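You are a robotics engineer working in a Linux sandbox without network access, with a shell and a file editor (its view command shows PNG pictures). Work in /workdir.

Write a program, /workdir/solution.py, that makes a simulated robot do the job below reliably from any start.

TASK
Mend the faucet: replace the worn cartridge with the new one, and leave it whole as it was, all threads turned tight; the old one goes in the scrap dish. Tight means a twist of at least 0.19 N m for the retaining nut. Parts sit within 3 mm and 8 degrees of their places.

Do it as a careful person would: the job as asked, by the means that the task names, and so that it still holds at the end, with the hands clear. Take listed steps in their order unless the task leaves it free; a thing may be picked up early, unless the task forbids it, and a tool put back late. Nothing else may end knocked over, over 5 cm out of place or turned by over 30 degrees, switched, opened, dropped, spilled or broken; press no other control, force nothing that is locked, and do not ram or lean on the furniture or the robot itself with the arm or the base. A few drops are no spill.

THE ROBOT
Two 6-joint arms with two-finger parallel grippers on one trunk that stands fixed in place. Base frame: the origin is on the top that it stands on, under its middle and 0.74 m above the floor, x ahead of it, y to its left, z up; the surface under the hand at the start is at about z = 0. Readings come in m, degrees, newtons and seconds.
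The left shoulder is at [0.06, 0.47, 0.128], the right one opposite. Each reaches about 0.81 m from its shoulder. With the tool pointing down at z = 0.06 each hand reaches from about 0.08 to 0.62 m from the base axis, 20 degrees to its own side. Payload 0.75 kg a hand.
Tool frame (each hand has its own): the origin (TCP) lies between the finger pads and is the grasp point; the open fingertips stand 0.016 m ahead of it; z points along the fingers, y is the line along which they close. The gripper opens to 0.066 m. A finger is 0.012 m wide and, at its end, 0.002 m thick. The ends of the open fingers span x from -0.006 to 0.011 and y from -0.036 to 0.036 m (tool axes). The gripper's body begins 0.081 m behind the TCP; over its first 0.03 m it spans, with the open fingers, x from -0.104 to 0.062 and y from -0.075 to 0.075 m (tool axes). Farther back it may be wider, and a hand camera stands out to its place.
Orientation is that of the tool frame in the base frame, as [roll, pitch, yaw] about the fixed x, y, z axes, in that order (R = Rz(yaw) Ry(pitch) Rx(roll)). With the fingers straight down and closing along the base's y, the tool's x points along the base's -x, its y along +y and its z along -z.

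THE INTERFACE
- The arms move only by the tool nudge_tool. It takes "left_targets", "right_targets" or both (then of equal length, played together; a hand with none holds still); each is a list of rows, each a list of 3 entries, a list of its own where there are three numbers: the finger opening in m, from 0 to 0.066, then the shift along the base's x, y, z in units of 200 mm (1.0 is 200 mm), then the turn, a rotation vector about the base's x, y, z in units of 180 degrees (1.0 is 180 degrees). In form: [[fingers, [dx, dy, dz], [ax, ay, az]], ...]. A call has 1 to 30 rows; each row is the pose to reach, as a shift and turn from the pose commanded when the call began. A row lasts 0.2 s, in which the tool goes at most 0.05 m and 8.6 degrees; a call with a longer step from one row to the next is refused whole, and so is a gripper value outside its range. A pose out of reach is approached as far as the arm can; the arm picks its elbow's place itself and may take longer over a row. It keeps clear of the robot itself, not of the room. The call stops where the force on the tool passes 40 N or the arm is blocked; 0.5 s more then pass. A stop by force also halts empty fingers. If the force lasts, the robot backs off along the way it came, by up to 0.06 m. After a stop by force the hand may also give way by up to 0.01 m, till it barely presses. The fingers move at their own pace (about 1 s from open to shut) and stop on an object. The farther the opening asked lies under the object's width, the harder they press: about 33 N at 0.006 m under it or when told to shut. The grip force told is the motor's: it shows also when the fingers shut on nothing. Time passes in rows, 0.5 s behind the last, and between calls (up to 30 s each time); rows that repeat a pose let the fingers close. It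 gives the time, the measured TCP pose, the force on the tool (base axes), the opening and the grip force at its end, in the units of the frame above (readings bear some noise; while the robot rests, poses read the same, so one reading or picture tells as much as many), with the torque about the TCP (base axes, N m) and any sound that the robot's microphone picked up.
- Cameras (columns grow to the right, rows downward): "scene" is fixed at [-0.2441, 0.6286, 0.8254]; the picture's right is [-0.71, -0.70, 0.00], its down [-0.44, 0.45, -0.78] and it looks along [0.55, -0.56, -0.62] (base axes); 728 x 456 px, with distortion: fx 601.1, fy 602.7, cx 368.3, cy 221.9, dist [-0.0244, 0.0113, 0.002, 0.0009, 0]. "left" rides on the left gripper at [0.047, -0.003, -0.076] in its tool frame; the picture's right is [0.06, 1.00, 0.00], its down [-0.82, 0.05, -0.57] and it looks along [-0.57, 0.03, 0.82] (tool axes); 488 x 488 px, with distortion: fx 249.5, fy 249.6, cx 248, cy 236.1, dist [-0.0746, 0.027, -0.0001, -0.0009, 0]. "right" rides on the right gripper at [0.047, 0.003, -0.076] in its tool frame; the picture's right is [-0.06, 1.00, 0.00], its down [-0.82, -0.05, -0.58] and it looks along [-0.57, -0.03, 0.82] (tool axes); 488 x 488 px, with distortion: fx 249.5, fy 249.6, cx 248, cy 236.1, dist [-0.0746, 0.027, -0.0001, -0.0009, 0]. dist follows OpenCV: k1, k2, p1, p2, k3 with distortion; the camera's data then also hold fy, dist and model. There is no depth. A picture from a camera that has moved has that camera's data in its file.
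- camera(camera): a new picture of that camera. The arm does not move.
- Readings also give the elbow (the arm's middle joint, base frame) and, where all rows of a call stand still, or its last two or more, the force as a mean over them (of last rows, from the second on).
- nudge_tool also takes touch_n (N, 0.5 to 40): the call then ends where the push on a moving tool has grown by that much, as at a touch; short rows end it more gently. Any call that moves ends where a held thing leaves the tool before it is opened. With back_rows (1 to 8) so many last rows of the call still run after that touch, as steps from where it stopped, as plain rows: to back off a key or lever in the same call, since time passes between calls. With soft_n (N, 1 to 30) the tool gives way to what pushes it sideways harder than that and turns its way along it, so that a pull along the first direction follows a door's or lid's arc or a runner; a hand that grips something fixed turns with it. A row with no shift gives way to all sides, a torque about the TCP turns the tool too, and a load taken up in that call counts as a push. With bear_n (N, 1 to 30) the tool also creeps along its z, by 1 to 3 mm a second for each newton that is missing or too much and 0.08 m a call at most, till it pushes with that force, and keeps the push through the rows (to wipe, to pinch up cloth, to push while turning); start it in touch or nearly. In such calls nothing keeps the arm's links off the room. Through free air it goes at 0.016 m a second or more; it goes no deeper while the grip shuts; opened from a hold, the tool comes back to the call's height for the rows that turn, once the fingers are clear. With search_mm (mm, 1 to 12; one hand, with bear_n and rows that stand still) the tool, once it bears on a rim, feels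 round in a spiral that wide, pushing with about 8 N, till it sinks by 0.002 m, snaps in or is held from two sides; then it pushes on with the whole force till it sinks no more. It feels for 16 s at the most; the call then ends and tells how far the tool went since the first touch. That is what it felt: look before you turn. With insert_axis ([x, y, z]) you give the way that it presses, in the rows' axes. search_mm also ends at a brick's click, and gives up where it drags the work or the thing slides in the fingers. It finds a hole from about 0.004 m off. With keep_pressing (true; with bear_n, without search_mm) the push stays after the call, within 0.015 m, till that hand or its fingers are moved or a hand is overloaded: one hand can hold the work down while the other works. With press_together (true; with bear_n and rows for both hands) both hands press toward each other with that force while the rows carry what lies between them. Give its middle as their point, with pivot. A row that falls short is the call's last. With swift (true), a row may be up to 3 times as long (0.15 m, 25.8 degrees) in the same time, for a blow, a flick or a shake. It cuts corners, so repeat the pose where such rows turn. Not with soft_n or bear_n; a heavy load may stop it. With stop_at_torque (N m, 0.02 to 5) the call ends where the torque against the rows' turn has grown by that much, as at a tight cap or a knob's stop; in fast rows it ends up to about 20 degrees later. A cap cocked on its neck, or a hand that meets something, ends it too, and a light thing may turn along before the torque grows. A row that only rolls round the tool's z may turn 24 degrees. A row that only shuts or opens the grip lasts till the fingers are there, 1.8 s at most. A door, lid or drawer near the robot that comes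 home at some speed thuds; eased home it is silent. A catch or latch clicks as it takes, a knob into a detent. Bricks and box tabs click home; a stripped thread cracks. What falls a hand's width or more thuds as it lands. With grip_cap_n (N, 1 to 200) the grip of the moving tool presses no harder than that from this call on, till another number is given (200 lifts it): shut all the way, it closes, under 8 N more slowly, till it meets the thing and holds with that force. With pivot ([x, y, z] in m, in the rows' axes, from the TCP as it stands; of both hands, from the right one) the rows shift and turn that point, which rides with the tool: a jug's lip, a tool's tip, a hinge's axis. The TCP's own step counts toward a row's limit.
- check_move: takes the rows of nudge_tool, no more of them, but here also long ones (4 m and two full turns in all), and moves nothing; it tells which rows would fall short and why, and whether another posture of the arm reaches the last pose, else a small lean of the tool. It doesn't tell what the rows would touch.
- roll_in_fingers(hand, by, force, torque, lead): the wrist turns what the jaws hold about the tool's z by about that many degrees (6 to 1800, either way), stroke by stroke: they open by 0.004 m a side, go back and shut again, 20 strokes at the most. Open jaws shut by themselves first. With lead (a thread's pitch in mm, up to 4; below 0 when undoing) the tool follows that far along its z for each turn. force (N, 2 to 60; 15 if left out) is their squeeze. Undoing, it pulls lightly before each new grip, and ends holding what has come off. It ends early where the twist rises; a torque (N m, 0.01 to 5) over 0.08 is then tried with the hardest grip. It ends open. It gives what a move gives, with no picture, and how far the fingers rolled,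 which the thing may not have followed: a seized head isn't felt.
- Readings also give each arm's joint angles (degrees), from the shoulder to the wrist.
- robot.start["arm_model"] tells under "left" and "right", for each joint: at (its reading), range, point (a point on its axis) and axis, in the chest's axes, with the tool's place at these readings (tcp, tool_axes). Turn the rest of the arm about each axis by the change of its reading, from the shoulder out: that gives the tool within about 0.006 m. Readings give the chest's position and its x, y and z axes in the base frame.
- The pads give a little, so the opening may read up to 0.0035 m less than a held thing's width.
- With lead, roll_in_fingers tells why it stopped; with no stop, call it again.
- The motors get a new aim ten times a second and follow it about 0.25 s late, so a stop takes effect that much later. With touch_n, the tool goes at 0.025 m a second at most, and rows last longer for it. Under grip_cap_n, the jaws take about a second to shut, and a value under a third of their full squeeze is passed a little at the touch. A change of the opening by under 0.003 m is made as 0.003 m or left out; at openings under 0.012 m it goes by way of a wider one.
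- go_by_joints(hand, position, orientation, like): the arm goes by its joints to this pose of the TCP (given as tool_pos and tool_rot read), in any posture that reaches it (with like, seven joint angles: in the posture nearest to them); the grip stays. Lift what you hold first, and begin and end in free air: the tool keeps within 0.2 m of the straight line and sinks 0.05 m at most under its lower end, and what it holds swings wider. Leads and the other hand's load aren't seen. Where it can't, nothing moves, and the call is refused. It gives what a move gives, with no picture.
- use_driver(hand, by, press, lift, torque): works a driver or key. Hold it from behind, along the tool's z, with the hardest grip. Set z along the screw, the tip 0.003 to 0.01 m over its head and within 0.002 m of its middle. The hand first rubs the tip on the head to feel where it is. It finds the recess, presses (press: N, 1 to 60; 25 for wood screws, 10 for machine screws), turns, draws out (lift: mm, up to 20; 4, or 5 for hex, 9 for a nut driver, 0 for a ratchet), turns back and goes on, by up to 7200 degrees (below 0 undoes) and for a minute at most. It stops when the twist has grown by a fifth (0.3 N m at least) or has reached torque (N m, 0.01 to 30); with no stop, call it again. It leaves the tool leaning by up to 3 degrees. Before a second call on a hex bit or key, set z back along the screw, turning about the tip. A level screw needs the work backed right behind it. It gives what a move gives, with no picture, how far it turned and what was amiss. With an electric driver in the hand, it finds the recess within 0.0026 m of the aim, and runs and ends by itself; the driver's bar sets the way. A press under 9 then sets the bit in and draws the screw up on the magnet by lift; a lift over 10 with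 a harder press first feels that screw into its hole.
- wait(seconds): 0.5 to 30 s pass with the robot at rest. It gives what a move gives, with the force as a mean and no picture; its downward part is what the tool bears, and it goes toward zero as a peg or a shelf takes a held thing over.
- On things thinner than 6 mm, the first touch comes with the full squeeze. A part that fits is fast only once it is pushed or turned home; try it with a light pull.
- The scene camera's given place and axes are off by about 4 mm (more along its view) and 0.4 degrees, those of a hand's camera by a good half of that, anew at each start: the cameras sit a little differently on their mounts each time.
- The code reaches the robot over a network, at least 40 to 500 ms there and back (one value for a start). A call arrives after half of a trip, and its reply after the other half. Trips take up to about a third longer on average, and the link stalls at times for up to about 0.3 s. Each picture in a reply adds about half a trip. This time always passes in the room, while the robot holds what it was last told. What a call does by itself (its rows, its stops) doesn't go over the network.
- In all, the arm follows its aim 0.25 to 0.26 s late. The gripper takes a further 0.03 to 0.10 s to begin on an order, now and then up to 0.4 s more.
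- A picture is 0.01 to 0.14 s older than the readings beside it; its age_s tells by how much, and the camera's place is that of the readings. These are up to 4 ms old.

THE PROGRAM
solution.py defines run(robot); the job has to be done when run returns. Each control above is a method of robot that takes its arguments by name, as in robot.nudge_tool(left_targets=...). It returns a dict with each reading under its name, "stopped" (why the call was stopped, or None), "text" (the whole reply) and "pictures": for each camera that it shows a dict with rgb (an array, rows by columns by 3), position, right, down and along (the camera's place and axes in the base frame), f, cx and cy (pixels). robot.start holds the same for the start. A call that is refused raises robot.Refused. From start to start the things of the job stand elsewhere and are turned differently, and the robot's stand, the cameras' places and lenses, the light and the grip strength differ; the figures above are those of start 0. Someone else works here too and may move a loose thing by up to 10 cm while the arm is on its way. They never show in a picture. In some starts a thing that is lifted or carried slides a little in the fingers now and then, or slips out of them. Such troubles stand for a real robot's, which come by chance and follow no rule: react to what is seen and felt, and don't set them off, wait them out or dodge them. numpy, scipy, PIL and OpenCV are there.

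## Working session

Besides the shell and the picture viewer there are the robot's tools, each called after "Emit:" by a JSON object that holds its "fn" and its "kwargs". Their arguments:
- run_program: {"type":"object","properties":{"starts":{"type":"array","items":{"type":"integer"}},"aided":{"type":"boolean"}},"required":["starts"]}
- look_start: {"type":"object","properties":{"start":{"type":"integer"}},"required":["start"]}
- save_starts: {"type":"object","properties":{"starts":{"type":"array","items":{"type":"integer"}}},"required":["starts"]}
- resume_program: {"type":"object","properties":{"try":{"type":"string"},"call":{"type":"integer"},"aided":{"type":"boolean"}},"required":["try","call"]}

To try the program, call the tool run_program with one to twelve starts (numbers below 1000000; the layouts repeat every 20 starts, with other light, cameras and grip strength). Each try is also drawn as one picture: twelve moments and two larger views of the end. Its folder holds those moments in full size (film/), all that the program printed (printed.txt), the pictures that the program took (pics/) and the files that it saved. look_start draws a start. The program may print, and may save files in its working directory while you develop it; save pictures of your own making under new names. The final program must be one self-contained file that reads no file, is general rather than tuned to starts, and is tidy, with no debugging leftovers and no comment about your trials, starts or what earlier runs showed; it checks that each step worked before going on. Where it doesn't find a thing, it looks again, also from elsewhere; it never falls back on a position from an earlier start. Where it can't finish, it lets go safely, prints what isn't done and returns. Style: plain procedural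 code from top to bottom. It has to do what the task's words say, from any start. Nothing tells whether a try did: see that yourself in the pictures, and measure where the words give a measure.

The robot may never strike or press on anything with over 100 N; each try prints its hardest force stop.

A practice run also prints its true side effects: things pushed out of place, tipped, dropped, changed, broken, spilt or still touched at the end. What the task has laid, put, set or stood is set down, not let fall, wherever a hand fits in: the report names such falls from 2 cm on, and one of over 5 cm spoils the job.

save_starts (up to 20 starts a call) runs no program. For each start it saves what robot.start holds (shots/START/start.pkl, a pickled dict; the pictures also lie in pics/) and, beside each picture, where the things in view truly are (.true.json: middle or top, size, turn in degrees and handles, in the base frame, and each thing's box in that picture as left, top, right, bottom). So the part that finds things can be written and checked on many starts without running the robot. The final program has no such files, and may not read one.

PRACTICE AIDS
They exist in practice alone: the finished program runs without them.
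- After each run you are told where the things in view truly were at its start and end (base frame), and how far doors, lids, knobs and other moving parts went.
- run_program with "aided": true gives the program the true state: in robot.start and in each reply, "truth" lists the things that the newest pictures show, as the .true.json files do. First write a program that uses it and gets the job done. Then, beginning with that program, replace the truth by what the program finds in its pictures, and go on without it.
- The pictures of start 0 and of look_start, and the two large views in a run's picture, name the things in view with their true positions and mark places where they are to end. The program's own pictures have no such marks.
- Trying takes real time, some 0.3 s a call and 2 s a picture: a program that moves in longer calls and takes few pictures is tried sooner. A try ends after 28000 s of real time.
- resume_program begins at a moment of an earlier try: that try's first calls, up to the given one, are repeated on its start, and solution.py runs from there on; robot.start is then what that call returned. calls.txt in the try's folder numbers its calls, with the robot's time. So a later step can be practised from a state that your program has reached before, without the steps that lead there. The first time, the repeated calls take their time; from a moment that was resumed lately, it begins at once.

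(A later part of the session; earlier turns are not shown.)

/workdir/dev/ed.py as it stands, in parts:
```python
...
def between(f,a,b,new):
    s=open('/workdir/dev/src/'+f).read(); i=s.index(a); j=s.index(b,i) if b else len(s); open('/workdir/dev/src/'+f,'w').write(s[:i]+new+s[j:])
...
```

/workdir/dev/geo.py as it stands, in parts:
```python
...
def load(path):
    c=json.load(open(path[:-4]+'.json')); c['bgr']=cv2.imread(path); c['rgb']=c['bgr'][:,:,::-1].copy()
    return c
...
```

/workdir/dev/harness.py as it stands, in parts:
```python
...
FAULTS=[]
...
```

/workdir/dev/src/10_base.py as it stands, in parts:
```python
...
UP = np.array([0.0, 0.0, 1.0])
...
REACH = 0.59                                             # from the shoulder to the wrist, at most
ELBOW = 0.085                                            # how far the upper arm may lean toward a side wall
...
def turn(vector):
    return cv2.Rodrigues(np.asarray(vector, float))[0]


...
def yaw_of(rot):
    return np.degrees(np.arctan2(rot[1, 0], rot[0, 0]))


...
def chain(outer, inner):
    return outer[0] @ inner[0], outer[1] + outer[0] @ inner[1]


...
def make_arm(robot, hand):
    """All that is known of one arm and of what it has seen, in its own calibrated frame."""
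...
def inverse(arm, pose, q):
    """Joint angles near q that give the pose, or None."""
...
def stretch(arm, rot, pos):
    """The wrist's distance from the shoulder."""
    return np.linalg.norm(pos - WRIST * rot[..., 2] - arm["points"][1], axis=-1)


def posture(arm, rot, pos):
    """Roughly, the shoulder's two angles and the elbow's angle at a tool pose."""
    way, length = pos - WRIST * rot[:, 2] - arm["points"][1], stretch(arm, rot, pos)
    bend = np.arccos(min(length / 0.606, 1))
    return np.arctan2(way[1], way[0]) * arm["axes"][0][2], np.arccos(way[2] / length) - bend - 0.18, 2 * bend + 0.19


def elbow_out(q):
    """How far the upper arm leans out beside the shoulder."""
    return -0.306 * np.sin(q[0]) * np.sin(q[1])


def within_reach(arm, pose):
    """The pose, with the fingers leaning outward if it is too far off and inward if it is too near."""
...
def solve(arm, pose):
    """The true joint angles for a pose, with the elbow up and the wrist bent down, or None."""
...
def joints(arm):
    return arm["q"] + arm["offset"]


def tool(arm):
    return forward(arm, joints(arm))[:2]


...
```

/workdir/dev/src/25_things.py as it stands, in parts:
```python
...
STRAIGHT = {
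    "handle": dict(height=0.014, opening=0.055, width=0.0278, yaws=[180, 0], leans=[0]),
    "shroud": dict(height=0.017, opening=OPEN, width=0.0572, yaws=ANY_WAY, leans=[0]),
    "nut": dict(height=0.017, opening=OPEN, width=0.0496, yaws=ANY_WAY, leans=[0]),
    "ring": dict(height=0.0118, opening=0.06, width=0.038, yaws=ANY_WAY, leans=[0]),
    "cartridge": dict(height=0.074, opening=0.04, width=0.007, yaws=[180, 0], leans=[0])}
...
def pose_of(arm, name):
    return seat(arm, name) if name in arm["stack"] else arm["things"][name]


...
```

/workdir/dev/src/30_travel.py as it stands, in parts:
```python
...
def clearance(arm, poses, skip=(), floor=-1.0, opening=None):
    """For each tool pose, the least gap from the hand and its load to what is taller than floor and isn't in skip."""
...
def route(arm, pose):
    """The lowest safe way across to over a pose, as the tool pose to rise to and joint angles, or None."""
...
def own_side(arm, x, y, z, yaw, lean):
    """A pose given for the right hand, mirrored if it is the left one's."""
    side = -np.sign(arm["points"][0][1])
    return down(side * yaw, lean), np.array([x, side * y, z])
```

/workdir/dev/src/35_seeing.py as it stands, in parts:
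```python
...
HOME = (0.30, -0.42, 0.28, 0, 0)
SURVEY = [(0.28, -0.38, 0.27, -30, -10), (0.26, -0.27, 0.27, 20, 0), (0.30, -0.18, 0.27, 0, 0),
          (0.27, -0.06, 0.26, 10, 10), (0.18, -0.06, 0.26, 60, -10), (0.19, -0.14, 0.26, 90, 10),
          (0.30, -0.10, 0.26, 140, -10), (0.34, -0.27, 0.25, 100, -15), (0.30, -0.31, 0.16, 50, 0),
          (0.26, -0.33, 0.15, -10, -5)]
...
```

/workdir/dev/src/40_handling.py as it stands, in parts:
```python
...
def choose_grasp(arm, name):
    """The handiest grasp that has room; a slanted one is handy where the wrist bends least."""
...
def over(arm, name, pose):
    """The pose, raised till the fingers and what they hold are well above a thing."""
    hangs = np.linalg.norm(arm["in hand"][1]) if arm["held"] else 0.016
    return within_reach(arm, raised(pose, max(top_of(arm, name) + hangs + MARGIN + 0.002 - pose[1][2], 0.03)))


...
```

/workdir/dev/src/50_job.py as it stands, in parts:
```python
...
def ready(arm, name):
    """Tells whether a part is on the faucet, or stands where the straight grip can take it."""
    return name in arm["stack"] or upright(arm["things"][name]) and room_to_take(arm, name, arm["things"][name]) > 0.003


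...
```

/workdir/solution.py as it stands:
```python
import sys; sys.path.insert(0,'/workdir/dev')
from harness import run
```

```bash
cd /workdir; grep -h "ENTRY" runs/037*/log.txt | cut -c1-200; grep -h "SLID" runs/037*/log.txt | cut -c1-200
```

```text
 239      ENTRY cartridge v48 true off [-0.2 -1.3] est [-0.6 -0.7] inhand [-1.3 -0.2 79.9] dyaw 0.0 tilt 1 z 134.0 est 133.3
 273      ENTRY ring v54 true off [-1.2 -1.6] est [-0.3 -0.4] inhand [ 0.8 -0.3 16.7] dyaw 0.0 tilt 1 z 166.0 est 168.2
 298      ENTRY nut v60 true off [-1.5 -0.7] est [-0.5  0. ] inhand [-0.4 -0.2 22.3] dyaw 48.0 tilt 1 z 154.0 est 157.3
 374      ENTRY shroud v66 true off [ 1.2 -1.8] est [ 0.8 -0.7] inhand [ 0.3 -0.2 23.9] dyaw 0.0 tilt 2 z 158.0 est 160.6
 405      ENTRY handle v72 true off [ 0.3 -2.5] est [-0.6 -0.6] inhand [-1.3 -0.1 21.7] dyaw 0.0 tilt 2 z 191.0 est 193.1
 237      ENTRY cartridge v48 true off [-0.   1.1] est [-0.6  0.3] inhand [-0.5  0.4 83.1] dyaw 0.0 tilt 1 z 134.0 est 133.5
 265      ENTRY ring v54 true off [-0.3  0.1] est [-0.2 -0.4] inhand [ 0.9  1.  19.4] dyaw 0.0 tilt 0 z 170.0 est 170.0
 291      ENTRY nut v60 true off [1.6 0.5] est [ 0.2 -0.2] inhand [-0.6  0.6 21.9] dyaw 52.0 tilt 0 z 157.0 est 158.5
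 370      ENTRY shroud v66 true off [1.9 0.6] est [-0.4  0.2] inhand [-2.7  0.9 24.7] dyaw 1.0 tilt 1 z 160.0 est 160.3
 403      ENTRY handle v72 true off [0.9 0.3] est [-0.2  0.3] inhand [-1.9  1.1 21.7] dyaw 0.0 tilt 1 z 194.0 est 193.7
 247      ENTRY cartridge v48 true off [ 0.9 -0.4] est [ 0.8 -0.7] inhand [-1.   0.7 78.8] dyaw 0.0 tilt 0 z 137.0 est 136.3
 277      ENTRY cartridge v53 true off [ 0.9 -0.4] est [0.5 0. ] inhand [ 0.1  0.7 81.7] dyaw 0.0 tilt 1 z 133.0 est 132.5
 301      ENTRY ring v59 true off [1.5 1. ] est [ 0.3 -0.2] inhand [-3.5 -0.1 18.4] dyaw 0.0 tilt 1 z 170.0 est 168.6
 326      ENTRY nut v65 true off [ 0.6 -0.8] est [ 0.2 -0.4] inhand [-1.2  1.  22.2] dyaw 57.0 tilt 1 z 155.0 est 156.7
 411      ENTRY shroud v71 true off [ 1.9 -0.1] est [-1.  -0.9] inhand [-1.5 -0.2 23.7] dyaw 0.0 tilt 1 z 161.0 est 161.4
 482      ENTRY handle v89 true off [ 0.2 -0.1] est [0.2 0.2] inhand [-1.2  0.7 19.4] dyaw 0.0 tilt 1 z 191.0 est 193.9
 231      ENTRY cartridge v48 true off [ 0.2 -0.5] est [ 0.6 -0.1] inhand [ 0.6 -0.1 84.2] dyaw 0.0 tilt 1 z 134.0 est 133.3
 264      ENTRY ring v54 true off [-0.8 -0.6] est [-0.5 -0.6] inhand [ 1.  0. 17.] dyaw 0.0 tilt 0 z 168.0 est 168.9
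 296      ENTRY nut v60 true off [ 0.2 -0.5] est [-0.1 -0.4] inhand [-1.5 -0.7 25.2] dyaw 54.0 tilt 0 z 156.0 est 157.2
 377      ENTRY shroud v66 true off [ 2.2 -0.4] est [-0.2  0.3] inhand [-2.8 -0.3 26.7] dyaw 6.0 tilt 0 z 160.0 est 160.6
 408      ENTRY handle v72 true off [ 1.1 -1. ] est [-0.7 -0.1] inhand [-1.6 -0.3 20.9] dyaw 1.0 tilt 1 z 193.0 est 194.3
 163         H pressure ring below TCP 18.1 tilt 1 z 0.209 w 37.8 SLID
 264        H pressure ring below TCP 14.1 tilt 1 z 0.212 w 37.8 SLID
 400        H faucet handle below TCP 4.7 tilt 2 z 0.19 w 28.5 SLID
 371        H chrome shroud below TCP 7.4 tilt 4 z 0.153 w 58.0 SLID
 372        H chrome shroud below TCP 7.5 tilt 9 z 0.144 w 58.0 SLID
 374        H chrome shroud below TCP 8.0 tilt 6 z 0.136 w 58.0 SLID
 376        H chrome shroud below TCP 6.8 tilt 0 z 0.126 w 58.0 SLID
 178       H worn cartridge below TCP 40.9 tilt 2 z 0.145 w 7.0 SLID
```

```bash
cd /workdir; grep -n "handle" runs/037_start113/log.txt | cut -c1-200; sed -n '345,426p' runs/037_start113/log.txt | cut -c1-220
```

```text
10:  43  take_off(handle) right
11:  43   pick(handle) right
15:  46      SIGHT faucet ['handle'] 1 True 1.12
18:  49      SIGHT faucet ['handle'] 2 True 1.09
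22:  53        H faucet handle below TCP 2.7 tilt 0 z 0.212 w 28.1 
30:  62     lift_clear(handle) ->  [ 260.8 -161.5   79.2] y-122.8 t[ 0.  -0.3] F[ 0.2  0.4 -5.9] Mz -0.01 w 55.1
32:  63     SIGHT handle  1 True 1.11
212: 263        T faucet handle [0.308, -0.114, 0.019] -124.0 1 [-0.001, 0.039]
213: 264        T faucet handle [0.324, -0.102, 0.013] -125.0 21 [-0.022, 0.047]
216: 265        T faucet handle [0.326, -0.099, 0.01] -125.0 30 [-0.029, 0.049]
360: 421  put_on(handle) right
361: 421   pick(handle) right
364: 424      SIGHT handle  1 False 0.14
365: 424    search(handle) right
374: 435  search(handle) right
380: 442  pick(handle) right
383: 445     SIGHT handle  1 True 1.22
385: 448     SIGHT handle  2 True 1.06
392: 456        H faucet handle below TCP 0.5 tilt 1 z 0.068 w 28.1 
395: 462        T faucet handle [0.161, -0.172, 0.02] -165.0 1 [-0.001, 0.04]
397: 464    lift_clear(handle) ->  [ 136.  -178.    80.9] y-165.1 t[32.6 10.1] F[ 2.  -1.1 -7.4] Mz 0.04 w 55.1
398: 464  put_on(handle) right
399: 464   pick(handle) right
402: 466      SIGHT handle  1 True 1.19
404: 469      SIGHT handle  2 True 1.10
408: 473        H faucet handle below TCP 3.9 tilt 1 z 0.027 w 28.3 
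417: 482      ENTRY handle v89 true off [ 0.2 -0.1] est [0.2 0.2] inhand [-1.2  0.7 19.4] dyaw 0.0 tilt 1 z 191.0 est 193.9
425: 495     SIGHT faucet ['handle'] 1 True 0.98
438: 504    F faucet handle [0.18, 0.012, 0.189] -71.0 0 [0.169, 0.208]
 400    lift_clear() ->  [ 120.1 -158.3   54.9] y-160.4 t[0.1 0.2] F[-1.1  0.2 -7.3] Mz -0.04 w 58.1
 400   mount() right
 402    travel([182.   23.  237.3] y-70.8 t[-0.5  0.1]) ->  [183.8  27.8 236.1] y-71.5 t[-1.5 -1.1] F[-2.3 -3.5 -1.5] Mz -0.07 w 58.1
 403      fit#73 v[70] 48 0.47 [194.9 -13.6   2.1] y-71.8 t[0. 0.] d [0.  1.2 0. ] -0.6
 403      fit#74 v[70] 136 1.37 [194.4 -14.8   2.1] y-71.8 t[0. 0.] d [-0.5  0.   0. ] 0.0
 403      SIGHT faucet ['nut'] 1 True 1.39
 403      fit#75 v[70] 80 0.92 [182.9  28.8 212.4] y-72.0 t[1.  1.2] d [-0.2  1.6  0.4] -0.0
 410    settle([194.9 -16.3 186.8] y-71.3 t[-0.5  0.2], 0.0005) ->  [195.4 -15.1 187.3] y-71.0 t[-0.6  0.1] F[-0.9 -2.2 -3.9] Mz -0.04 w 58.1
 411      ENTRY shroud v71 true off [ 1.9 -0.1] est [-1.  -0.9] inhand [-1.5 -0.2 23.7] dyaw 0.0 tilt 1 z 161.0 est 161.4
 417    lower([194.4 -14.8 128.1] y-71.8 t[0. 0.], 0.005) -> 0.0008449 [195.3 -15.5 152.7] y-71.1 t[-0.2  1.1] F[3.9 8.8 8.3] Mz -0.02 w 58.1
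 419   fingers(0.066) -> 0.0661 [195.2 -15.1 152.7] y-70.8 t[-0.2  1.3] F[-0.1  0.   0.2] Mz -0.01 w 66.1
 420   lift_clear() ->  [195.2 -14.4 234.5] y-70.6 t[-0.   2.1] F[ -4.3 -13.9  -7. ] Mz 0.08 w 66.1
 421     fit#76 v[72] 48 1.19 [195.2 -15.4   2.1] y-70.9 t[0. 0.] d [ 0.8 -0.7  0. ] 0.9
 421     fit#77 v[72] 136 1.20 [194.1 -14.7   2.1] y-70.9 t[0. 0.] d [-0.3  0.1  0. ] 0.0
 421     SIGHT faucet ['shroud'] 1 True 1.13
 421  put_on(handle) right
 421   pick(handle) right
 423    travel([ 259.8 -160.9   80.1] y-121.6 t[0. 0.]) ->  [ 255.  -165.9   83.2] y-121.3 t[0.2 0.9] F[1.  0.  3.3] Mz -0.02 w 55.1
 424      fit#78 v[73] 114 0.14 [ 268.9 -160.6    3.1] y-120.1 t[0. 0.] d [9.1 0.2 0. ] 1.5
 424      SIGHT handle  1 False 0.14
 424    search(handle) right
 427     travel([ 290.  -200.7  280. ] y-52.9 t[0. 0.]) ->  [ 289.8 -200.2  279.9] y-53.5 t[-0.2 -1.8] F[ 0.  -0.1 -1.3] Mz -0.06 w 55.1
 429     travel([ 225.8 -197.5  280. ] y-132.9 t[0. 0.]) ->  [ 227.  -197.1  279.8] y-132.7 t[-0.  1.] F[5.9 7.1 6.3] Mz 0.06 w 55.1
 431     travel([ 223.2 -126.8  280. ] y137.1 t[0. 0.]) ->  [ 223.1 -127.   280.3] y137.3 t[2.3 0.4] F[-2.6 -9.2 -6.1] Mz 0.07 w 55.1
 432       scan#79 v[75, 76, 77] 57 0.54 [ 319.6 -118.7    3.1] y-114.5 t[0. 0.] 4.7s
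 432       scan#80 v[75, 76, 77] 57 1.12 [ 313.  -126.9   10.7] y-124.8 t[14.8 22.7] 3.7s
 432  !! Mishap: the right hand finds no free way.
 432  free_hand() right
 434   fingers(0.066) -> 0.0661 [ 224.6 -124.2  279.2] y137.3 t[3.3 0.8] F[-1.7 -2.  -1.2] Mz -0.04 w 66.1
 435  search(handle) right
 437   travel([ 340.7 -168.5  280. ] y-56.4 t[0. 0.]) ->  [ 338.7 -166.8  281.5] y-56.6 t[-2.1 -1.1] F[-9.  -9.1 -8.7] Mz -0.14 w 66.1
 439   travel([ 276.8 -161.3  280. ] y-136.4 t[0. 0.]) ->  [ 276.1 -160.6  281.9] y-136.4 t[-0.9  1.1] F[6.3 7.5 4.9] Mz 0.10 w 66.1
 441   travel([278.6 -90.7 280. ] y133.6 t[0. 0.]) ->  [278.3 -91.6 284.9] y133.7 t[ 2. -0.] F[ -5.2 -12.2  -8.7] Mz 0.14 w 66.1
 442     scan#81 v[79, 80, 81] 57 0.60 [ 319.5 -118.8    3.1] y-117.9 t[0. 0.] 4.5s
 442     scan#82 v[79, 80, 81] 57 1.09 [ 313.3 -126.7   10.3] y-125.2 t[14.9 22.5] 3.4s
 442  pick(handle) right
 444   travel([ 316.4 -121.8   87.3] y-124.7 t[4.5 5.3]) ->  [ 311.6 -127.3   91.2] y-124.7 t[3.8 5.5] F[1.7 1.6 4.1] Mz -0.02 w 55.1
 445     fit#83 v[82] 114 1.22 [ 313.1 -126.2   10.3] y-125.4 t[15.  22.4] d [-0.2  0.5  0. ] -0.2
 445     SIGHT handle  1 True 1.22
 448     fit#84 v[82, 83] 114 1.06 [ 313.4 -125.8    9.7] y-125.4 t[15.  22.4] d [ 0.3  0.4 -0.6] -0.0
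 448     SIGHT handle  2 True 1.06
 451   settle([ 316.6 -120.9   28. ] y-124.9 t[4.5 5.3]) ->  [ 316.1 -120.8   26.6] y-124.8 t[4.8 6. ] F[ 3.6  6.6 -1. ] Mz -0.09 w 55.1
 452   fingers(0) -> 0.0281 [ 315.9 -121.9   26.5] y-124.6 t[4.9 5.7] F[3.8 4.  0.3] Mz 0.05 w 28.1
 453     fit#85 v[84] 114 0.97 [ 312.8 -125.     9.7] y-126.4 t[15.4 22.1] d [-0.6  0.8  0. ] -1.1
 454   lift_clear() ->  [ 315.5 -123.1   54. ] y-124.4 t[4.7 5.2] F[ 0.3 -0.6 -6.6] Mz 0.00 w 28.1
 454  park() right
 454   set_down([ 140.  -180.     3.1] y-166.6 t[0. 0.]) right
 456        H faucet handle below TCP 0.5 tilt 1 z 0.068 w 28.1 
 457    travel([ 136.2 -181.7   50. ] y-164.9 t[32.4  7.8]) ->  [ 135.8 -182.1   51.1] y-164.7 t[32.2  9.2] F[0.  1.4 3.1] Mz -0.03 w 28.1
 461    lower([ 140.  -180.     3.1] y-166.6 t[0. 0.], 0.003) -> 1.662e-05 [ 136.5 -180.9   20. ] y-165.2 t[32.5  8.9] F[-2.7 -0.4 13.2] Mz -0.12 w 28.1
 462        T faucet handle [0.161, -0.172, 0.02] -165.0 1 [-0.001, 0.04]
 463    fingers(0.055) -> 0.0549 [ 135.2 -178.8   20.2] y-165.0 t[32.3  9.5] F[ 0.   0.1 -1.3] Mz 0.02 w 54.9
 464    lift_clear(handle) ->  [ 136.  -178.    80.9] y-165.1 t[32.6 10.1] F[ 2.  -1.1 -7.4] Mz 0.04 w 55.1
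 464  put_on(handle) right
 464   pick(handle) right
 465    travel([ 140.3 -178.8   80.1] y-166.6 t[0. 0.]) ->  [ 140.3 -180.5   79.4] y-167.3 t[ 0.  -0.8] F[-2.7 -7.4 -1.4] Mz -0.07 w 55.1
 466      fit#86 v[85] 114 1.19 [ 138.  -178.7    3.1] y-166.1 t[0. 0.] d [-2.3  0.   0. ] 0.5
 466      SIGHT handle  1 True 1.19
 469      fit#87 v[85, 86] 114 1.10 [ 138.5 -178.6    2.2] y-166.2 t[0. 0.] d [ 0.5  0.2 -0.9] -0.1
 469      SIGHT handle  2 True 1.10
 470    settle([ 138.5 -178.6   22.2] y-166.2 t[0. 0.]) ->  [ 138.1 -178.8   23.2] y-165.9 t[-0.1  0.2] F[ 0.2 -0.8  2.6] Mz 0.02 w 55.1
 471    fingers(0) -> 0.0283 [ 137.8 -178.5   23. ] y-165.9 t[-0.1  0.2] F[ 0.  -4.1  3. ] Mz 0.08 w 28.3
 472      fit#88 v[87] 114 1.02 [ 139.  -177.6    2.2] y-167.1 t[0. 0.] d [0.6 1.  0. ] -0.9
 473        H faucet handle below TCP 3.9 tilt 1 z 0.027 w 28.3 
 473    lift_clear() ->  [ 137.3 -179.    50.9] y-166.0 t[-0.2 -0.2] F[ 0.  -0.9 -6. ] Mz 0.07 w 28.3
 473   mount() right
 475    travel([181.3  21.8 233.9] y-69.7 t[-0.1 -0.1]) ->  [180.   26.7 232.7] y-70.3 t[-1.2 -1.5] F[ -4.5 -18.1  -9.1] Mz -0.09 w 28.3
 476      fit#89 v[88] 48 0.59 [195.1 -14.8   2.1] y-71.4 t[0. 0.] d [ 1.  -0.1  0. ] -0.5
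 476      fit#90 v[88] 136 0.99 [194.6 -15.    2.1] y-71.4 t[0. 0.] d [ 0.5 -0.4  0. ] 0.0
 476      SIGHT faucet ['shroud'] 1 True 0.96
 476      fit#91 v[88] 114 1.07 [178.5  27.1 213.3] y-71.4 t[1.1 1.5] d [-0.  -0.2  1.4] 0.1
 481    settle([195.7 -15.9 215.5] y-70.3 t[-0.1 -0.1], 0.0005) ->  [195.5 -16.1 215.3] y-70.1 t[-0.1 -0.3] F[ 5.  16.   4.5] Mz -0.02 w 28.3
 482      ENTRY handle v89 true off [ 0.2 -0.1] est [0.2 0.2] inhand [-1.2  0.7 19.4] dyaw 0.0 tilt 1 z 191.0 est 193.9
 487    lower([194.6 -15.  171.1] y-71.4 t[0. 0.], 0.005) -> 0.003117 [195.5 -17.  193.6] y-70.2 t[0.3 1.2] F[0.8 0.8 8.3] Mz 0.01 w 28.3
 487   snap_on() right
 491        HEARD snap
 493   fingers(0.055) -> 0.0553 [195.2 -16.5 192.5] y-70.2 t[0.5 2.4] F[1.4 2.  0.7] Mz -0.02 w 55.3
 494   lift_clear() ->  [194.7 -16.9 253.6] y-70.1 t[0.6 3. ] F[ -4.3 -14.8  -7.5] Mz 0.01 w 55.3
 495     fit#92 v[90] 48 1.27 [195.7 -15.5   2.1] y-71.0 t[0. 0.] d [ 1.2 -0.5  0. ] 0.4
 495     fit#93 v[90] 114 0.98 [194.2 -14.8   2.1] y-71.0 t[0. 0.] d [-0.4  0.3  0. ] 0.0
 495     SIGHT faucet ['handle'] 1 True 0.98
 495  !! The faucet is mended.
```

View /workdir/runs/037_start113/film.png

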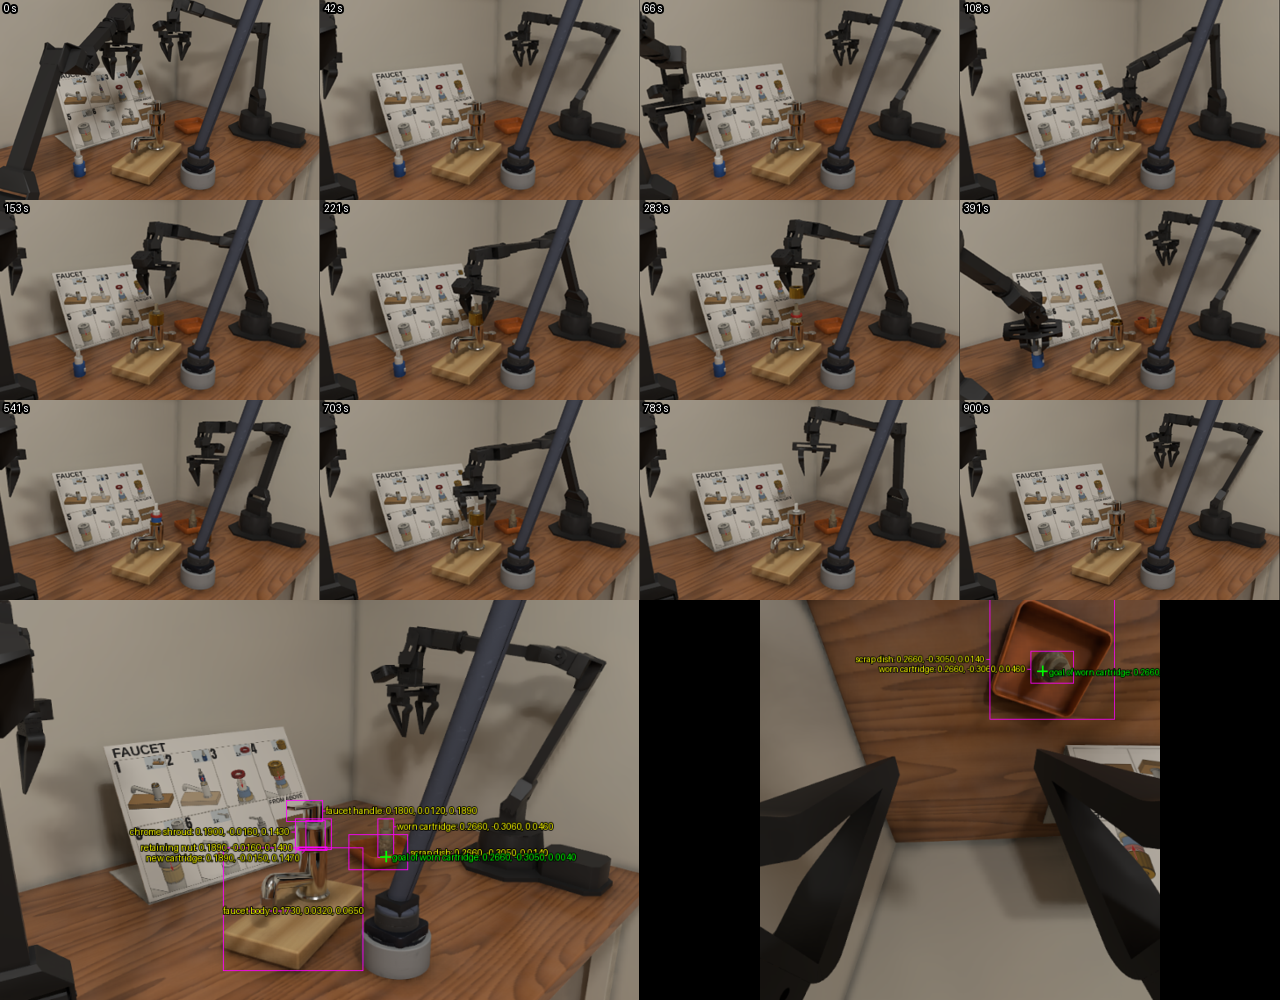

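```bash
cd /workdir/dev; cat > dbg.py <<'EOF'
import sys,glob,pickle,numpy as np
G={}
for f in sorted(glob.glob('/workdir/dev/src/*.py')): exec(compile(open(f).read(),f,'exec'),G)
globals().update({k:v for k,v in G.items() if k[0]!='_'})
np.set_printoptions(precision=1,suppress=True,linewidth=200)
def state(run,n):
    L=pickle.load(open(glob.glob('/workdir/runs/%s*'%run)[0]+'/log.pkl','rb')); A=pickle.loads(L['states'][n])
    for h,a in A.items(): a['reply']={h+'_width':a['opening']}
    return A['right'],A['left'],L
EOF
cat > t6.py <<'EOF'
from dbg import *
r,l,L=state('037_start113',432)
print(np.degrees(joints(r)),np.degrees(r['limits']).tolist())
r['grip']=SLANTED['handle']; g=choose_grasp(r,'handle'); p=over(r,'handle',chain(pose_of(r,'handle'),g)); print(p, np.degrees(solve(r,p)))
here=tool(r)
for h in (0.28,0.295,0.25,0.2):
    a,b=[within_reach(r,(rot,np.r_[pos[:2],h])) for rot,pos in (here,p)]
    s,e=inverse(r,a,joints(r)),solve(r,b); print(h,np.degrees(s),e if e is None else np.degrees(e), np.degrees(inverse(r,b,solve(r,p))))
EOF
python t6.py
```

```text
[ 65.6   4.1  74.9  -1.9  99.7 107.9] [[-175.0, 175.0], [-104.0, 70.0], [2.0, 178.0], [-175.0, 175.0], [-105.00000000000001, 126.0], [-175.0, 175.0]]
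(array([[-0.6, -0.8,  0.1],
       [-0.8,  0.6,  0.1],
       [-0.1, -0. , -1. ]]), array([ 0.3, -0.1,  0.1])) [53.9 14.6 98.5 -0.6 60.3 -1.5]
0.28 [ 65.6   4.1  75.   -1.9  99.6 107.9] [53.9 11.2 65.7 -0.5 96.4 -1.9] [53.9 11.2 65.7 -0.5 96.4 -1.9]
0.295 [ 65.6   4.8  71.2  -1.9 102.7 107.8] [53.9 12.1 61.5 -0.5 99.7 -1.9] [53.9 12.1 61.5 -0.5 99.7 -1.9]
0.25 [ 65.6   3.3  81.9  -1.9  93.6 108.1] [53.9 10.1 73.1 -0.5 90.1 -1.8] [53.9 10.1 73.1 -0.5 90.1 -1.8]
0.2 [ 65.6   3.3  91.4  -1.9  84.  108.4] [53.9  9.8 83.2 -0.5 80.4 -1.7] [53.9  9.7 83.2 -0.5 80.4 -1.7]
```

```bash
cd /workdir/dev; cat >> t6.py <<'EOF'
print(route(r,p) is None, r['things']['handle'])
import inspect
r2,l2,_=state('037_start113',431)
print(r2['things']['handle'][1]*1000, r['things']['handle'][1]*1000)
r['things']['handle']=L['fits'][80][3][0]
print(ready(r,'handle'))
g=choose_grasp(r,'handle'); p=over(r,'handle',chain(pose_of(r,'handle'),g)); print(p[1]*1000,yaw_of(p[0]),p[0][:,2]*100, np.degrees(solve(r,p)))
for h in (0.28,0.295,0.25,0.2):
    a,b=[within_reach(r,(rot,np.r_[pos[:2],h])) for rot,pos in (here,p)]
    s,e=inverse(r,a,joints(r)),solve(r,b); print(h,np.degrees(s),e if e is None else np.degrees(e), np.degrees(inverse(r,b,solve(r,p))))
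EOF
python t6.py | tail -9
```

```text
       [-0.7, -0.6,  0.4],
       [ 0.5,  0. ,  0.9]]), array([ 0.3, -0.1,  0. ]))
[ 259.8 -160.9    3.1] [ 313.  -126.9   10.7]
False
[ 316.2 -121.9   87.7] -124.35436562133131 [  7.6   9.  -99.3] [53.9 14.6 98.5 -0.6 60.3 -1.5]
0.28 [ 65.6   4.1  75.   -1.9  99.6 107.9] [53.9 11.2 65.7 -0.5 96.4 -1.9] [53.9 11.2 65.7 -0.5 96.4 -1.9]
0.295 [ 65.6   4.8  71.2  -1.9 102.7 107.8] [53.9 12.1 61.5 -0.5 99.7 -1.9] [53.9 12.1 61.5 -0.5 99.7 -1.9]
0.25 [ 65.6   3.3  81.9  -1.9  93.6 108.1] [53.9 10.1 73.1 -0.5 90.1 -1.8] [53.9 10.1 73.1 -0.5 90.1 -1.8]
0.2 [ 65.6   3.3  91.4  -1.9  84.  108.4] [53.9  9.8 83.2 -0.5 80.4 -1.7] [53.9  9.7 83.2 -0.5 80.4 -1.7]
```

```bash
cd /workdir/dev; cat > t6.py <<'EOF'
from dbg import *
r,l,L=state('037_start113',432)
r['grip']=SLANTED['handle']; g=choose_grasp(r,'handle'); p=over(r,'handle',chain(pose_of(r,'handle'),g))
print(route(r,p) is None)
here=tool(r); print(here[1]*1000, clearance(r,[here],floor=0.5), clearance(r,[here]))
for n in r['things']: print(n, r['things'][n][1]*1000, clearance(r,[here],set(r['things'])-{n})*1000)
EOF
python t6.py
```

```text
False
[ 223.1 -127.   280.3] [0.2] [0.1]
table [0.  0.  3.1] [112.]
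robot [0.  0.  3.1] [112.]
side walls [0.  0.  3.1] [112.]
faucet [194.1 -14.7   2.1] [112.]
dish [ 272.6 -305.3    3.1] [112.]
card [504.6 -38.2   3.1] [112.]
wall behind the card [504.6 -38.2   3.1] [112.]
handle [ 313.  -126.9   10.7] [112.]
scrap [ 271.5 -305.8    7.1] [112.]
```

```bash
cd /workdir/dev; cat ed.py; python - <<'EOF'
from ed import *
between(B,'def within_reach','def in_range','''def within_reach(arm, pose):
    """The pose, with the fingers leaning outward if it is too far off or bends the wrist too much, and inward if it is too near."""
    rot, pos = pose
    side = np.cross(pos - arm["points"][0], UP) / np.hypot(*(pos - arm["points"][0])[:2])
    for _ in range(60):
        q = posture(arm, rot, pos)
        bent = turn(-side * (q[1] + q[2]))[:, 2] @ rot[:, 2] < -0.37
        lean = int(stretch(arm, rot, pos) > REACH + 0.005 or bent) - int(q[1] < 0 and elbow_out(q) > ELBOW)
        if not lean:
            break
        rot = turn(side * 0.015 * lean) @ rot
    return rot, pos


''')
EOF
sed -n '/^def within_reach/,/^def solve/p' src/10_base.py
cat > t6.py <<'EOF'
from dbg import *
r,l,L=state('037_start113',432)
r['grip']=STRAIGHT['handle']; g=choose_grasp(r,'handle'); p=over(r,'handle',chain(pose_of(r,'handle'),g))
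print(route(r,p) is None)
for z in (0.1,0.2,0.28,0.34):
    q=within_reach(r,(p[0],np.r_[p[1][:2],z])); print(z,np.degrees(solve(r,q)))
print(np.degrees(solve(r,within_reach(r,own_side(r,*HOME)))),np.degrees(solve(r,own_side(r,*HOME))))
for s in SURVEY: print(np.degrees(solve(r,own_side(r,*s))))
EOF
python t6.py
```

```text
def sub(f,a,b):
    s=open('/workdir/dev/src/'+f).read(); assert s.count(a)==1,(f,a,s.count(a)); open('/workdir/dev/src/'+f,'w').write(s.replace(a,b))
def between(f,a,b,new):
    s=open('/workdir/dev/src/'+f).read(); i=s.index(a); j=s.index(b,i) if b else len(s); open('/workdir/dev/src/'+f,'w').write(s[:i]+new+s[j:])
B,V,T,R,S,H,N,J='10_base.py 20_vision.py 25_things.py 30_travel.py 35_seeing.py 40_handling.py 45_nut.py 50_job.py'.split()
def within_reach(arm, pose):
    """The pose, with the fingers leaning outward if it is too far off or bends the wrist too much, and inward if it is too near."""
    rot, pos = pose
    side = np.cross(pos - arm["points"][0], UP) / np.hypot(*(pos - arm["points"][0])[:2])
    for _ in range(60):
        q = posture(arm, rot, pos)
        bent = turn(-side * (q[1] + q[2]))[:, 2] @ rot[:, 2] < -0.37
        lean = int(stretch(arm, rot, pos) > REACH + 0.005 or bent) - int(q[1] < 0 and elbow_out(q) > ELBOW)
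        if not lean:
            break
        rot = turn(side * 0.015 * lean) @ rot
    return rot, pos


def in_range(arm, q, margin):
    return q is not None and (abs(q - arm["offset"] - arm["limits"].mean(1)) < np.ptp(arm["limits"], axis=1) / 2 - margin).all()


def solve(arm, pose):
False
0.1 [ 54.2  38.8  60.5  -1.3 109.   -1.3]
0.2 [ 54.3  27.9  57.   -1.4 111.3  -1.3]
0.28 [ 54.3  20.8  51.4  -1.6 111.2  -1.3]
0.34 [ 54.4  17.7  44.   -1.7 111.4  -1.3]
[ 11.8 -20.7 101.1   0.   99.7  11.7] [ 11.8 -20.7 101.1   0.   99.7  11.7]
[ 16.2 -18.2 101.5   7.4 103.6  47.5]
[ 45.  -14.   97.    0.   97.   24.9]
[50.4  4.  77.1  0.  99.  50.3]
[66.5 17.5 60.9 -8.3 96.  55.1]
[ 72.7  22.7  52.8   2.4 114.2  13.4]
[ 66.2  -6.7  92.2   4.   85.4 -23.8]
[ 61.5  19.   58.7 -10.2 104.2 -80.9]
[ 42.8   2.   84.7 -12.9 101.3 -58.9]
[ 33.7 -11.6 115.9  -0.   75.8 -16.3]
[ 32.2 -17.1 123.2   3.5  77.7  41.3]
```

```bash
cd /workdir/dev; cat > t7.py <<'EOF'
from dbg import *
class R: pass
for f in sorted(glob.glob('/workdir/shots/*/start.pkl')):
    rb=R(); rb.start=pickle.load(open(f,'rb')); out=[]
    for h in ('right','left'):
        a=make_arm(rb,h); out.append(np.degrees(solve(a,own_side(a,*SURVEY[4])))[4]); out.append(a['points'][1]*1000)
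    print(f.split('/')[3],rb.start['chest position'],out)
EOF
python t7.py
```

```text
0 [0.0, -0.0002, 0.1279] [np.float64(114.28317719124951), array([  60. , -470.2,  127.9]), np.float64(114.20585451674778), array([ 60. , 469.8, 127.9])]
1 [-0.0, -0.0, 0.128] [np.float64(114.22158130363815), array([  60., -470.,  128.]), np.float64(114.1929941770351), array([ 60., 470., 128.])]
10 [-0.0, 0.0001, 0.1279] [np.float64(114.20287764034059), array([  60. , -469.9,  127.9]), np.float64(114.24410906542678), array([ 60. , 470.1, 127.9])]
11 [-0.0001, 0.0, 0.128] [np.float64(114.20633553928724), array([  59.9, -470. ,  128. ]), np.float64(114.2149567949709), array([ 59.9, 470. , 128. ])]
12 [0.0002, 0.0001, 0.1282] [np.float64(114.12236479910675), array([  60.2, -469.9,  128.2]), np.float64(114.17318724361755), array([ 60.2, 470.1, 128.2])]
13 [-0.0, -0.0, 0.128] [np.float64(114.21433916190064), array([  60., -470.,  128.]), np.float64(114.22118693791978), array([ 60., 470., 128.])]
14 [0.0001, 0.0002, 0.1281] [np.float64(114.15967827260829), array([  60.1, -469.8,  128.1]), np.float64(114.21007960752422), array([ 60.1, 470.2, 128.1])]
15 [0.0001, -0.0001, 0.128] [np.float64(114.21488807964967), array([  60.1, -470.1,  128. ]), np.float64(114.2010721136742), array([ 60.1, 469.9, 128. ])]
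16 [-0.0001, -0.0002, 0.1279] [np.float64(114.26900770565108), array([  59.9, -470.2,  127.9]), np.float64(114.21555467850868), array([ 59.9, 469.8, 127.9])]
17 [-0.0, 0.0001, 0.128] [np.float64(114.183738129521), array([  60. , -469.9,  128. ]), np.float64(114.22331612401184), array([ 60. , 470.1, 128. ])]
18 [0.0001, -0.0001, 0.128] [np.float64(114.22031824038463), array([  60.1, -470.1,  128. ]), np.float64(114.19106788877042), array([ 60.1, 469.9, 128. ])]
19 [-0.0001, -0.0001, 0.1281] [np.float64(114.22494161915306), array([  59.9, -470.1,  128.1]), np.float64(114.17148345069832), array([ 59.9, 469.9, 128.1])]
2 [-0.0001, -0.0, 0.1281] [np.float64(114.21412144273629), array([  59.9, -470. ,  128.1]), np.float64(114.20022055080169), array([ 59.9, 470. , 128.1])]
3 [-0.0001, 0.0001, 0.1278] [np.float64(114.2486741988175), array([  59.9, -469.9,  127.8]), np.float64(114.28027355000262), array([ 59.9, 470.1, 127.8])]
4 [0.0, -0.0002, 0.1281] [np.float64(114.20798171272749), array([  60. , -470.2,  128.1]), np.float64(114.18086001513134), array([ 60. , 469.8, 128.1])]
5 [0.0, -0.0001, 0.128] [np.float64(114.21995466336388), array([  60. , -470.1,  128. ]), np.float64(114.19014195087746), array([ 60. , 469.9, 128. ])]
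6 [0.0001, 0.0001, 0.1282] [np.float64(114.1443245426091), array([  60.1, -469.9,  128.2]), np.float64(114.16877867904671), array([ 60.1, 470.1, 128.2])]
7 [-0.0001, -0.0001, 0.128] [np.float64(114.23437993098185), array([  59.9, -470.1,  128. ]), np.float64(114.19463136254427), array([ 59.9, 469.9, 128. ])]
8 [-0.0001, -0.0001, 0.1279] [np.float64(114.25115239167594), array([  59.9, -470.1,  127.9]), np.float64(114.23453146910158), array([ 59.9, 469.9, 127.9])]
9 [-0.0001, 0.0, 0.1281] [np.float64(114.20938094906329), array([  59.9, -470. ,  128.1]), np.float64(114.18933729485622), array([ 59.9, 470. , 128.1])]
```

```bash
cd /workdir/dev; cat > stub_faults.py <<'EOF'
import sys,zlib; sys.path.insert(0,'/workdir/dev')
import numpy as np, harness as H
def run(robot):
    rng=np.random.default_rng(zlib.crc32(np.ascontiguousarray(robot.start['pictures']['scene']['rgb']).tobytes()))
    seq=[('handle','park'),('shroud','park'),('nut','park'),('ring','park'),('cartridge','scrap'),('cartridge','hand_over'),('cartridge','mount'),('ring','mount'),('nut','mount'),('shroud','mount'),('handle','mount')]
    H.FAULTS[:]=[(seq[i][0],round(rng.uniform(0.05,0.24),3),seq[i][1]) for i in sorted(rng.choice(len(seq),3,replace=False))]
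    print(H.FAULTS); H.run(robot); print('left over',H.FAULTS)
EOF
cp stub_faults.py ../solution.py; sed -n '/def fault/,/def __getattr__/p' harness.py | head -5
```

```text
    def fault(s,k):
        h='right' if 'right_targets' in k else 'left'; a=S['arms'][h]; rows=k[h+'_targets']
        if not a['held']: S['way']=0; return
        name,way,when=FAULTS[0]
        if a['held']!=name or len(k)>1 or when not in S['phase']: return
```

Emit:
{"fn": "run_program", "kwargs": {"starts": [100,101,102,103], "aided": true}}

```text
start 100: the program ran to its end; ended at 629 s after 353 calls; force stops 0; side effects: none; picture: runs/038_start100/film.png
truly, at the start (base frame, m): faucet body middle [0.183, -0.034, 0.065], turned -61.0 degrees; new cartridge middle [0.241, 0.24, 0.042], turned -70.0 degrees; chrome shroud middle [0.207, -0.078, 0.143], turned -61.0 degrees; faucet handle middle [0.193, -0.053, 0.189], turned -61.0 degrees; worn cartridge middle [0.207, -0.078, 0.147], turned -61.0 degrees; scrap dish top [0.297, -0.31, 0.004], turned -110.0 degrees; scrap dish middle [0.297, -0.31, 0.014], turned -110.0 degrees; faucet leaflet middle [0.505, -0.005, 0.133], turned -93.0 degrees
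truly, at the end (base frame, m): faucet body middle [0.183, -0.034, 0.065], turned -61.0 degrees; new cartridge middle [0.241, 0.24, 0.042], turned -70.0 degrees; chrome shroud middle [0.454, -0.331, 0.03], turned 166.0 degrees; retaining nut middle [0.207, -0.078, 0.14], turned -61.0 degrees; faucet handle middle [0.084, -0.166, 0.019], turned 20.0 degrees; worn cartridge middle [0.207, -0.078, 0.147], turned -61.0 degrees; scrap dish top [0.297, -0.31, 0.004], turned -110.0 degrees; scrap dish middle [0.297, -0.31, 0.014], turned -110.0 degrees
[('shroud', 0.097, 'park'), ('nut', 0.079, 'park'), ('shroud', 0.149, 'mount')]
Mishap: the shroud slipped in the fingers.
Mishap: the shroud isn't between the fingers.
Mishap: there is no room to take the shroud.
Mishap: there is no room to take the shroud.
Mishap: there is no room to take the shroud.
Mishap: the fingers don't shut on the shroud.
Stopped, because the tries with the shroud keep failing. Not done: take the shroud off, take the nut off, take the ring off, put the worn cartridge in the dish, put the cartridge on, put the ring on, put the nut on, put the shroud on, put the handle on.
calls 353 real 1171 s
left over [('nut', 0.079, 'park'), ('shroud', 0.149, 'mount')]

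start 101: the program ran to its end; ended at 827 s after 368 calls; force stops 0; side effects: mixer worn was dropped, not set down; picture: runs/038_start101/film.png
truly, at the start (base frame, m): faucet body middle [0.2, -0.093, 0.065], turned -45.0 degrees; new cartridge middle [0.275, 0.202, 0.042], turned -104.0 degrees; chrome shroud middle [0.236, -0.128, 0.143], turned -45.0 degrees; faucet handle middle [0.215, -0.108, 0.189], turned -45.0 degrees; worn cartridge middle [0.236, -0.128, 0.147], turned -45.0 degrees; scrap dish top [0.263, -0.327, 0.004], turned -77.0 degrees; scrap dish middle [0.263, -0.327, 0.014], turned -77.0 degrees
truly, at the end (base frame, m): faucet body middle [0.2, -0.093, 0.065], turned -45.0 degrees; new cartridge middle [0.275, 0.202, 0.042], turned -104.0 degrees; pressure ring middle [0.33, -0.445, 0.004], turned 108.0 degrees; chrome shroud middle [0.411, -0.305, 0.017], turned 86.0 degrees; retaining nut middle [0.449, -0.386, 0.017], turned -107.0 degrees; faucet handle middle [0.102, -0.23, 0.019], turned 16.0 degrees; worn cartridge middle [0.288, -0.217, 0.017], turned 162.0 degrees; scrap dish top [0.263, -0.334, 0.004], turned -79.0 degrees; scrap dish middle [0.263, -0.334, 0.014], turned -79.0 degrees
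[('nut', 0.14, 'park'), ('ring', 0.094, 'park'), ('cartridge', 0.099, 'scrap')]
Mishap: the nut slipped in the fingers.
Mishap: the ring slipped in the fingers.
Mishap: the cartridge slipped in the fingers.
Mishap: there is no room to take the cartridge.
Mishap: there is no room to take the cartridge.
Mishap: there is no room to take the cartridge.
Mishap: there is no room to take the cartridge.
Mishap: there is no room to take the cartridge.
Mishap: there is no room to take the cartridge.
Stopped, because the tries with the cartridge keep failing. Not done: put the worn cartridge in the dish, put the cartridge on, put the ring on, put the nut on, put the shroud on, put the handle on.
calls 368 real 1633 s
left over []

start 102: the program ran to its end; ended at 656 s after 288 calls; force stops 0; side effects: none; picture: runs/038_start102/film.png
truly, at the start (base frame, m): faucet body middle [0.144, -0.015, 0.065], turned -83.0 degrees; new cartridge middle [0.242, 0.255, 0.042], turned -89.0 degrees; chrome shroud middle [0.15, -0.064, 0.143], turned -83.0 degrees; faucet handle middle [0.147, -0.036, 0.189], turned -83.0 degrees; worn cartridge middle [0.15, -0.064, 0.147], turned -83.0 degrees; scrap dish top [0.259, -0.313, 0.004], turned -73.0 degrees; scrap dish middle [0.259, -0.313, 0.014], turned -73.0 degrees
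truly, at the end (base frame, m): faucet body middle [0.144, -0.015, 0.065], turned -83.0 degrees; new cartridge middle [0.242, 0.255, 0.042], turned -89.0 degrees; chrome shroud middle [0.42, -0.317, 0.029], turned 172.0 degrees; retaining nut middle [0.15, -0.064, 0.14], turned -83.0 degrees; faucet handle middle [0.123, -0.217, 0.019], turned -49.0 degrees; worn cartridge middle [0.15, -0.064, 0.147], turned -83.0 degrees; scrap dish top [0.259, -0.313, 0.004], turned -73.0 degrees; scrap dish middle [0.259, -0.313, 0.014], turned -73.0 degrees
[('shroud', 0.106, 'park'), ('ring', 0.1, 'park'), ('nut', 0.135, 'mount')]
Mishap: the shroud slipped in the fingers.
Mishap: the shroud isn't between the fingers.
Mishap: there is no room to take the shroud.
Mishap: there is no room to take the shroud.
Mishap: there is no room to take the shroud.
Mishap: there is no room to take the shroud.
Mishap: there is no room to take the shroud.
Stopped, because the tries with the shroud keep failing. Not done: take the shroud off, take the nut off, take the ring off, put the worn cartridge in the dish, put the cartridge on, put the ring on, put the nut on, put the shroud on, put the handle on.
calls 288 real 1381 s
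left over [('ring', 0.1, 'park'), ('nut', 0.135, 'mount')]

start 103: the program ran to its end; ended at 773 s after 396 calls; force stops 0; side effects: none; picture: runs/038_start103/film.png
truly, at the start (base frame, m): faucet body middle [0.236, 0.026, 0.065], turned -69.0 degrees; new cartridge middle [0.349, 0.214, 0.042], turned -100.0 degrees; chrome shroud middle [0.253, -0.021, 0.143], turned -69.0 degrees; faucet handle middle [0.243, 0.006, 0.189], turned -69.0 degrees; worn cartridge middle [0.253, -0.021, 0.147], turned -69.0 degrees; scrap dish top [0.358, -0.317, 0.004], turned -75.0 degrees; scrap dish middle [0.358, -0.317, 0.014], turned -75.0 degrees; faucet leaflet middle [0.6, -0.022, 0.133], turned -91.0 degrees
truly, at the end (base frame, m): 
[('ring', 0.128, 'park'), ('cartridge', 0.059, 'mount'), ('ring', 0.131, 'mount')]
Mishap: the ring slipped in the fingers.
Mishap: there is no room to take the ring.
Mishap: the cartridge slipped in the fingers.
Mishap: there is no room to take the cartridge.
Mishap: there is no room to take the cartridge.
Mishap: there is no room to take the cartridge.
Mishap: there is no room to take the cartridge.
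Mishap: there is no room to take the cartridge.
Mishap: there is no room to take the cartridge.
Stopped, because the tries with the cartridge keep failing. Not done: put the cartridge on, put the ring on, put the nut on, put the shroud on, put the handle on.
calls 396 real 1588 s
left over [('ring', 0.131, 'mount')]
```

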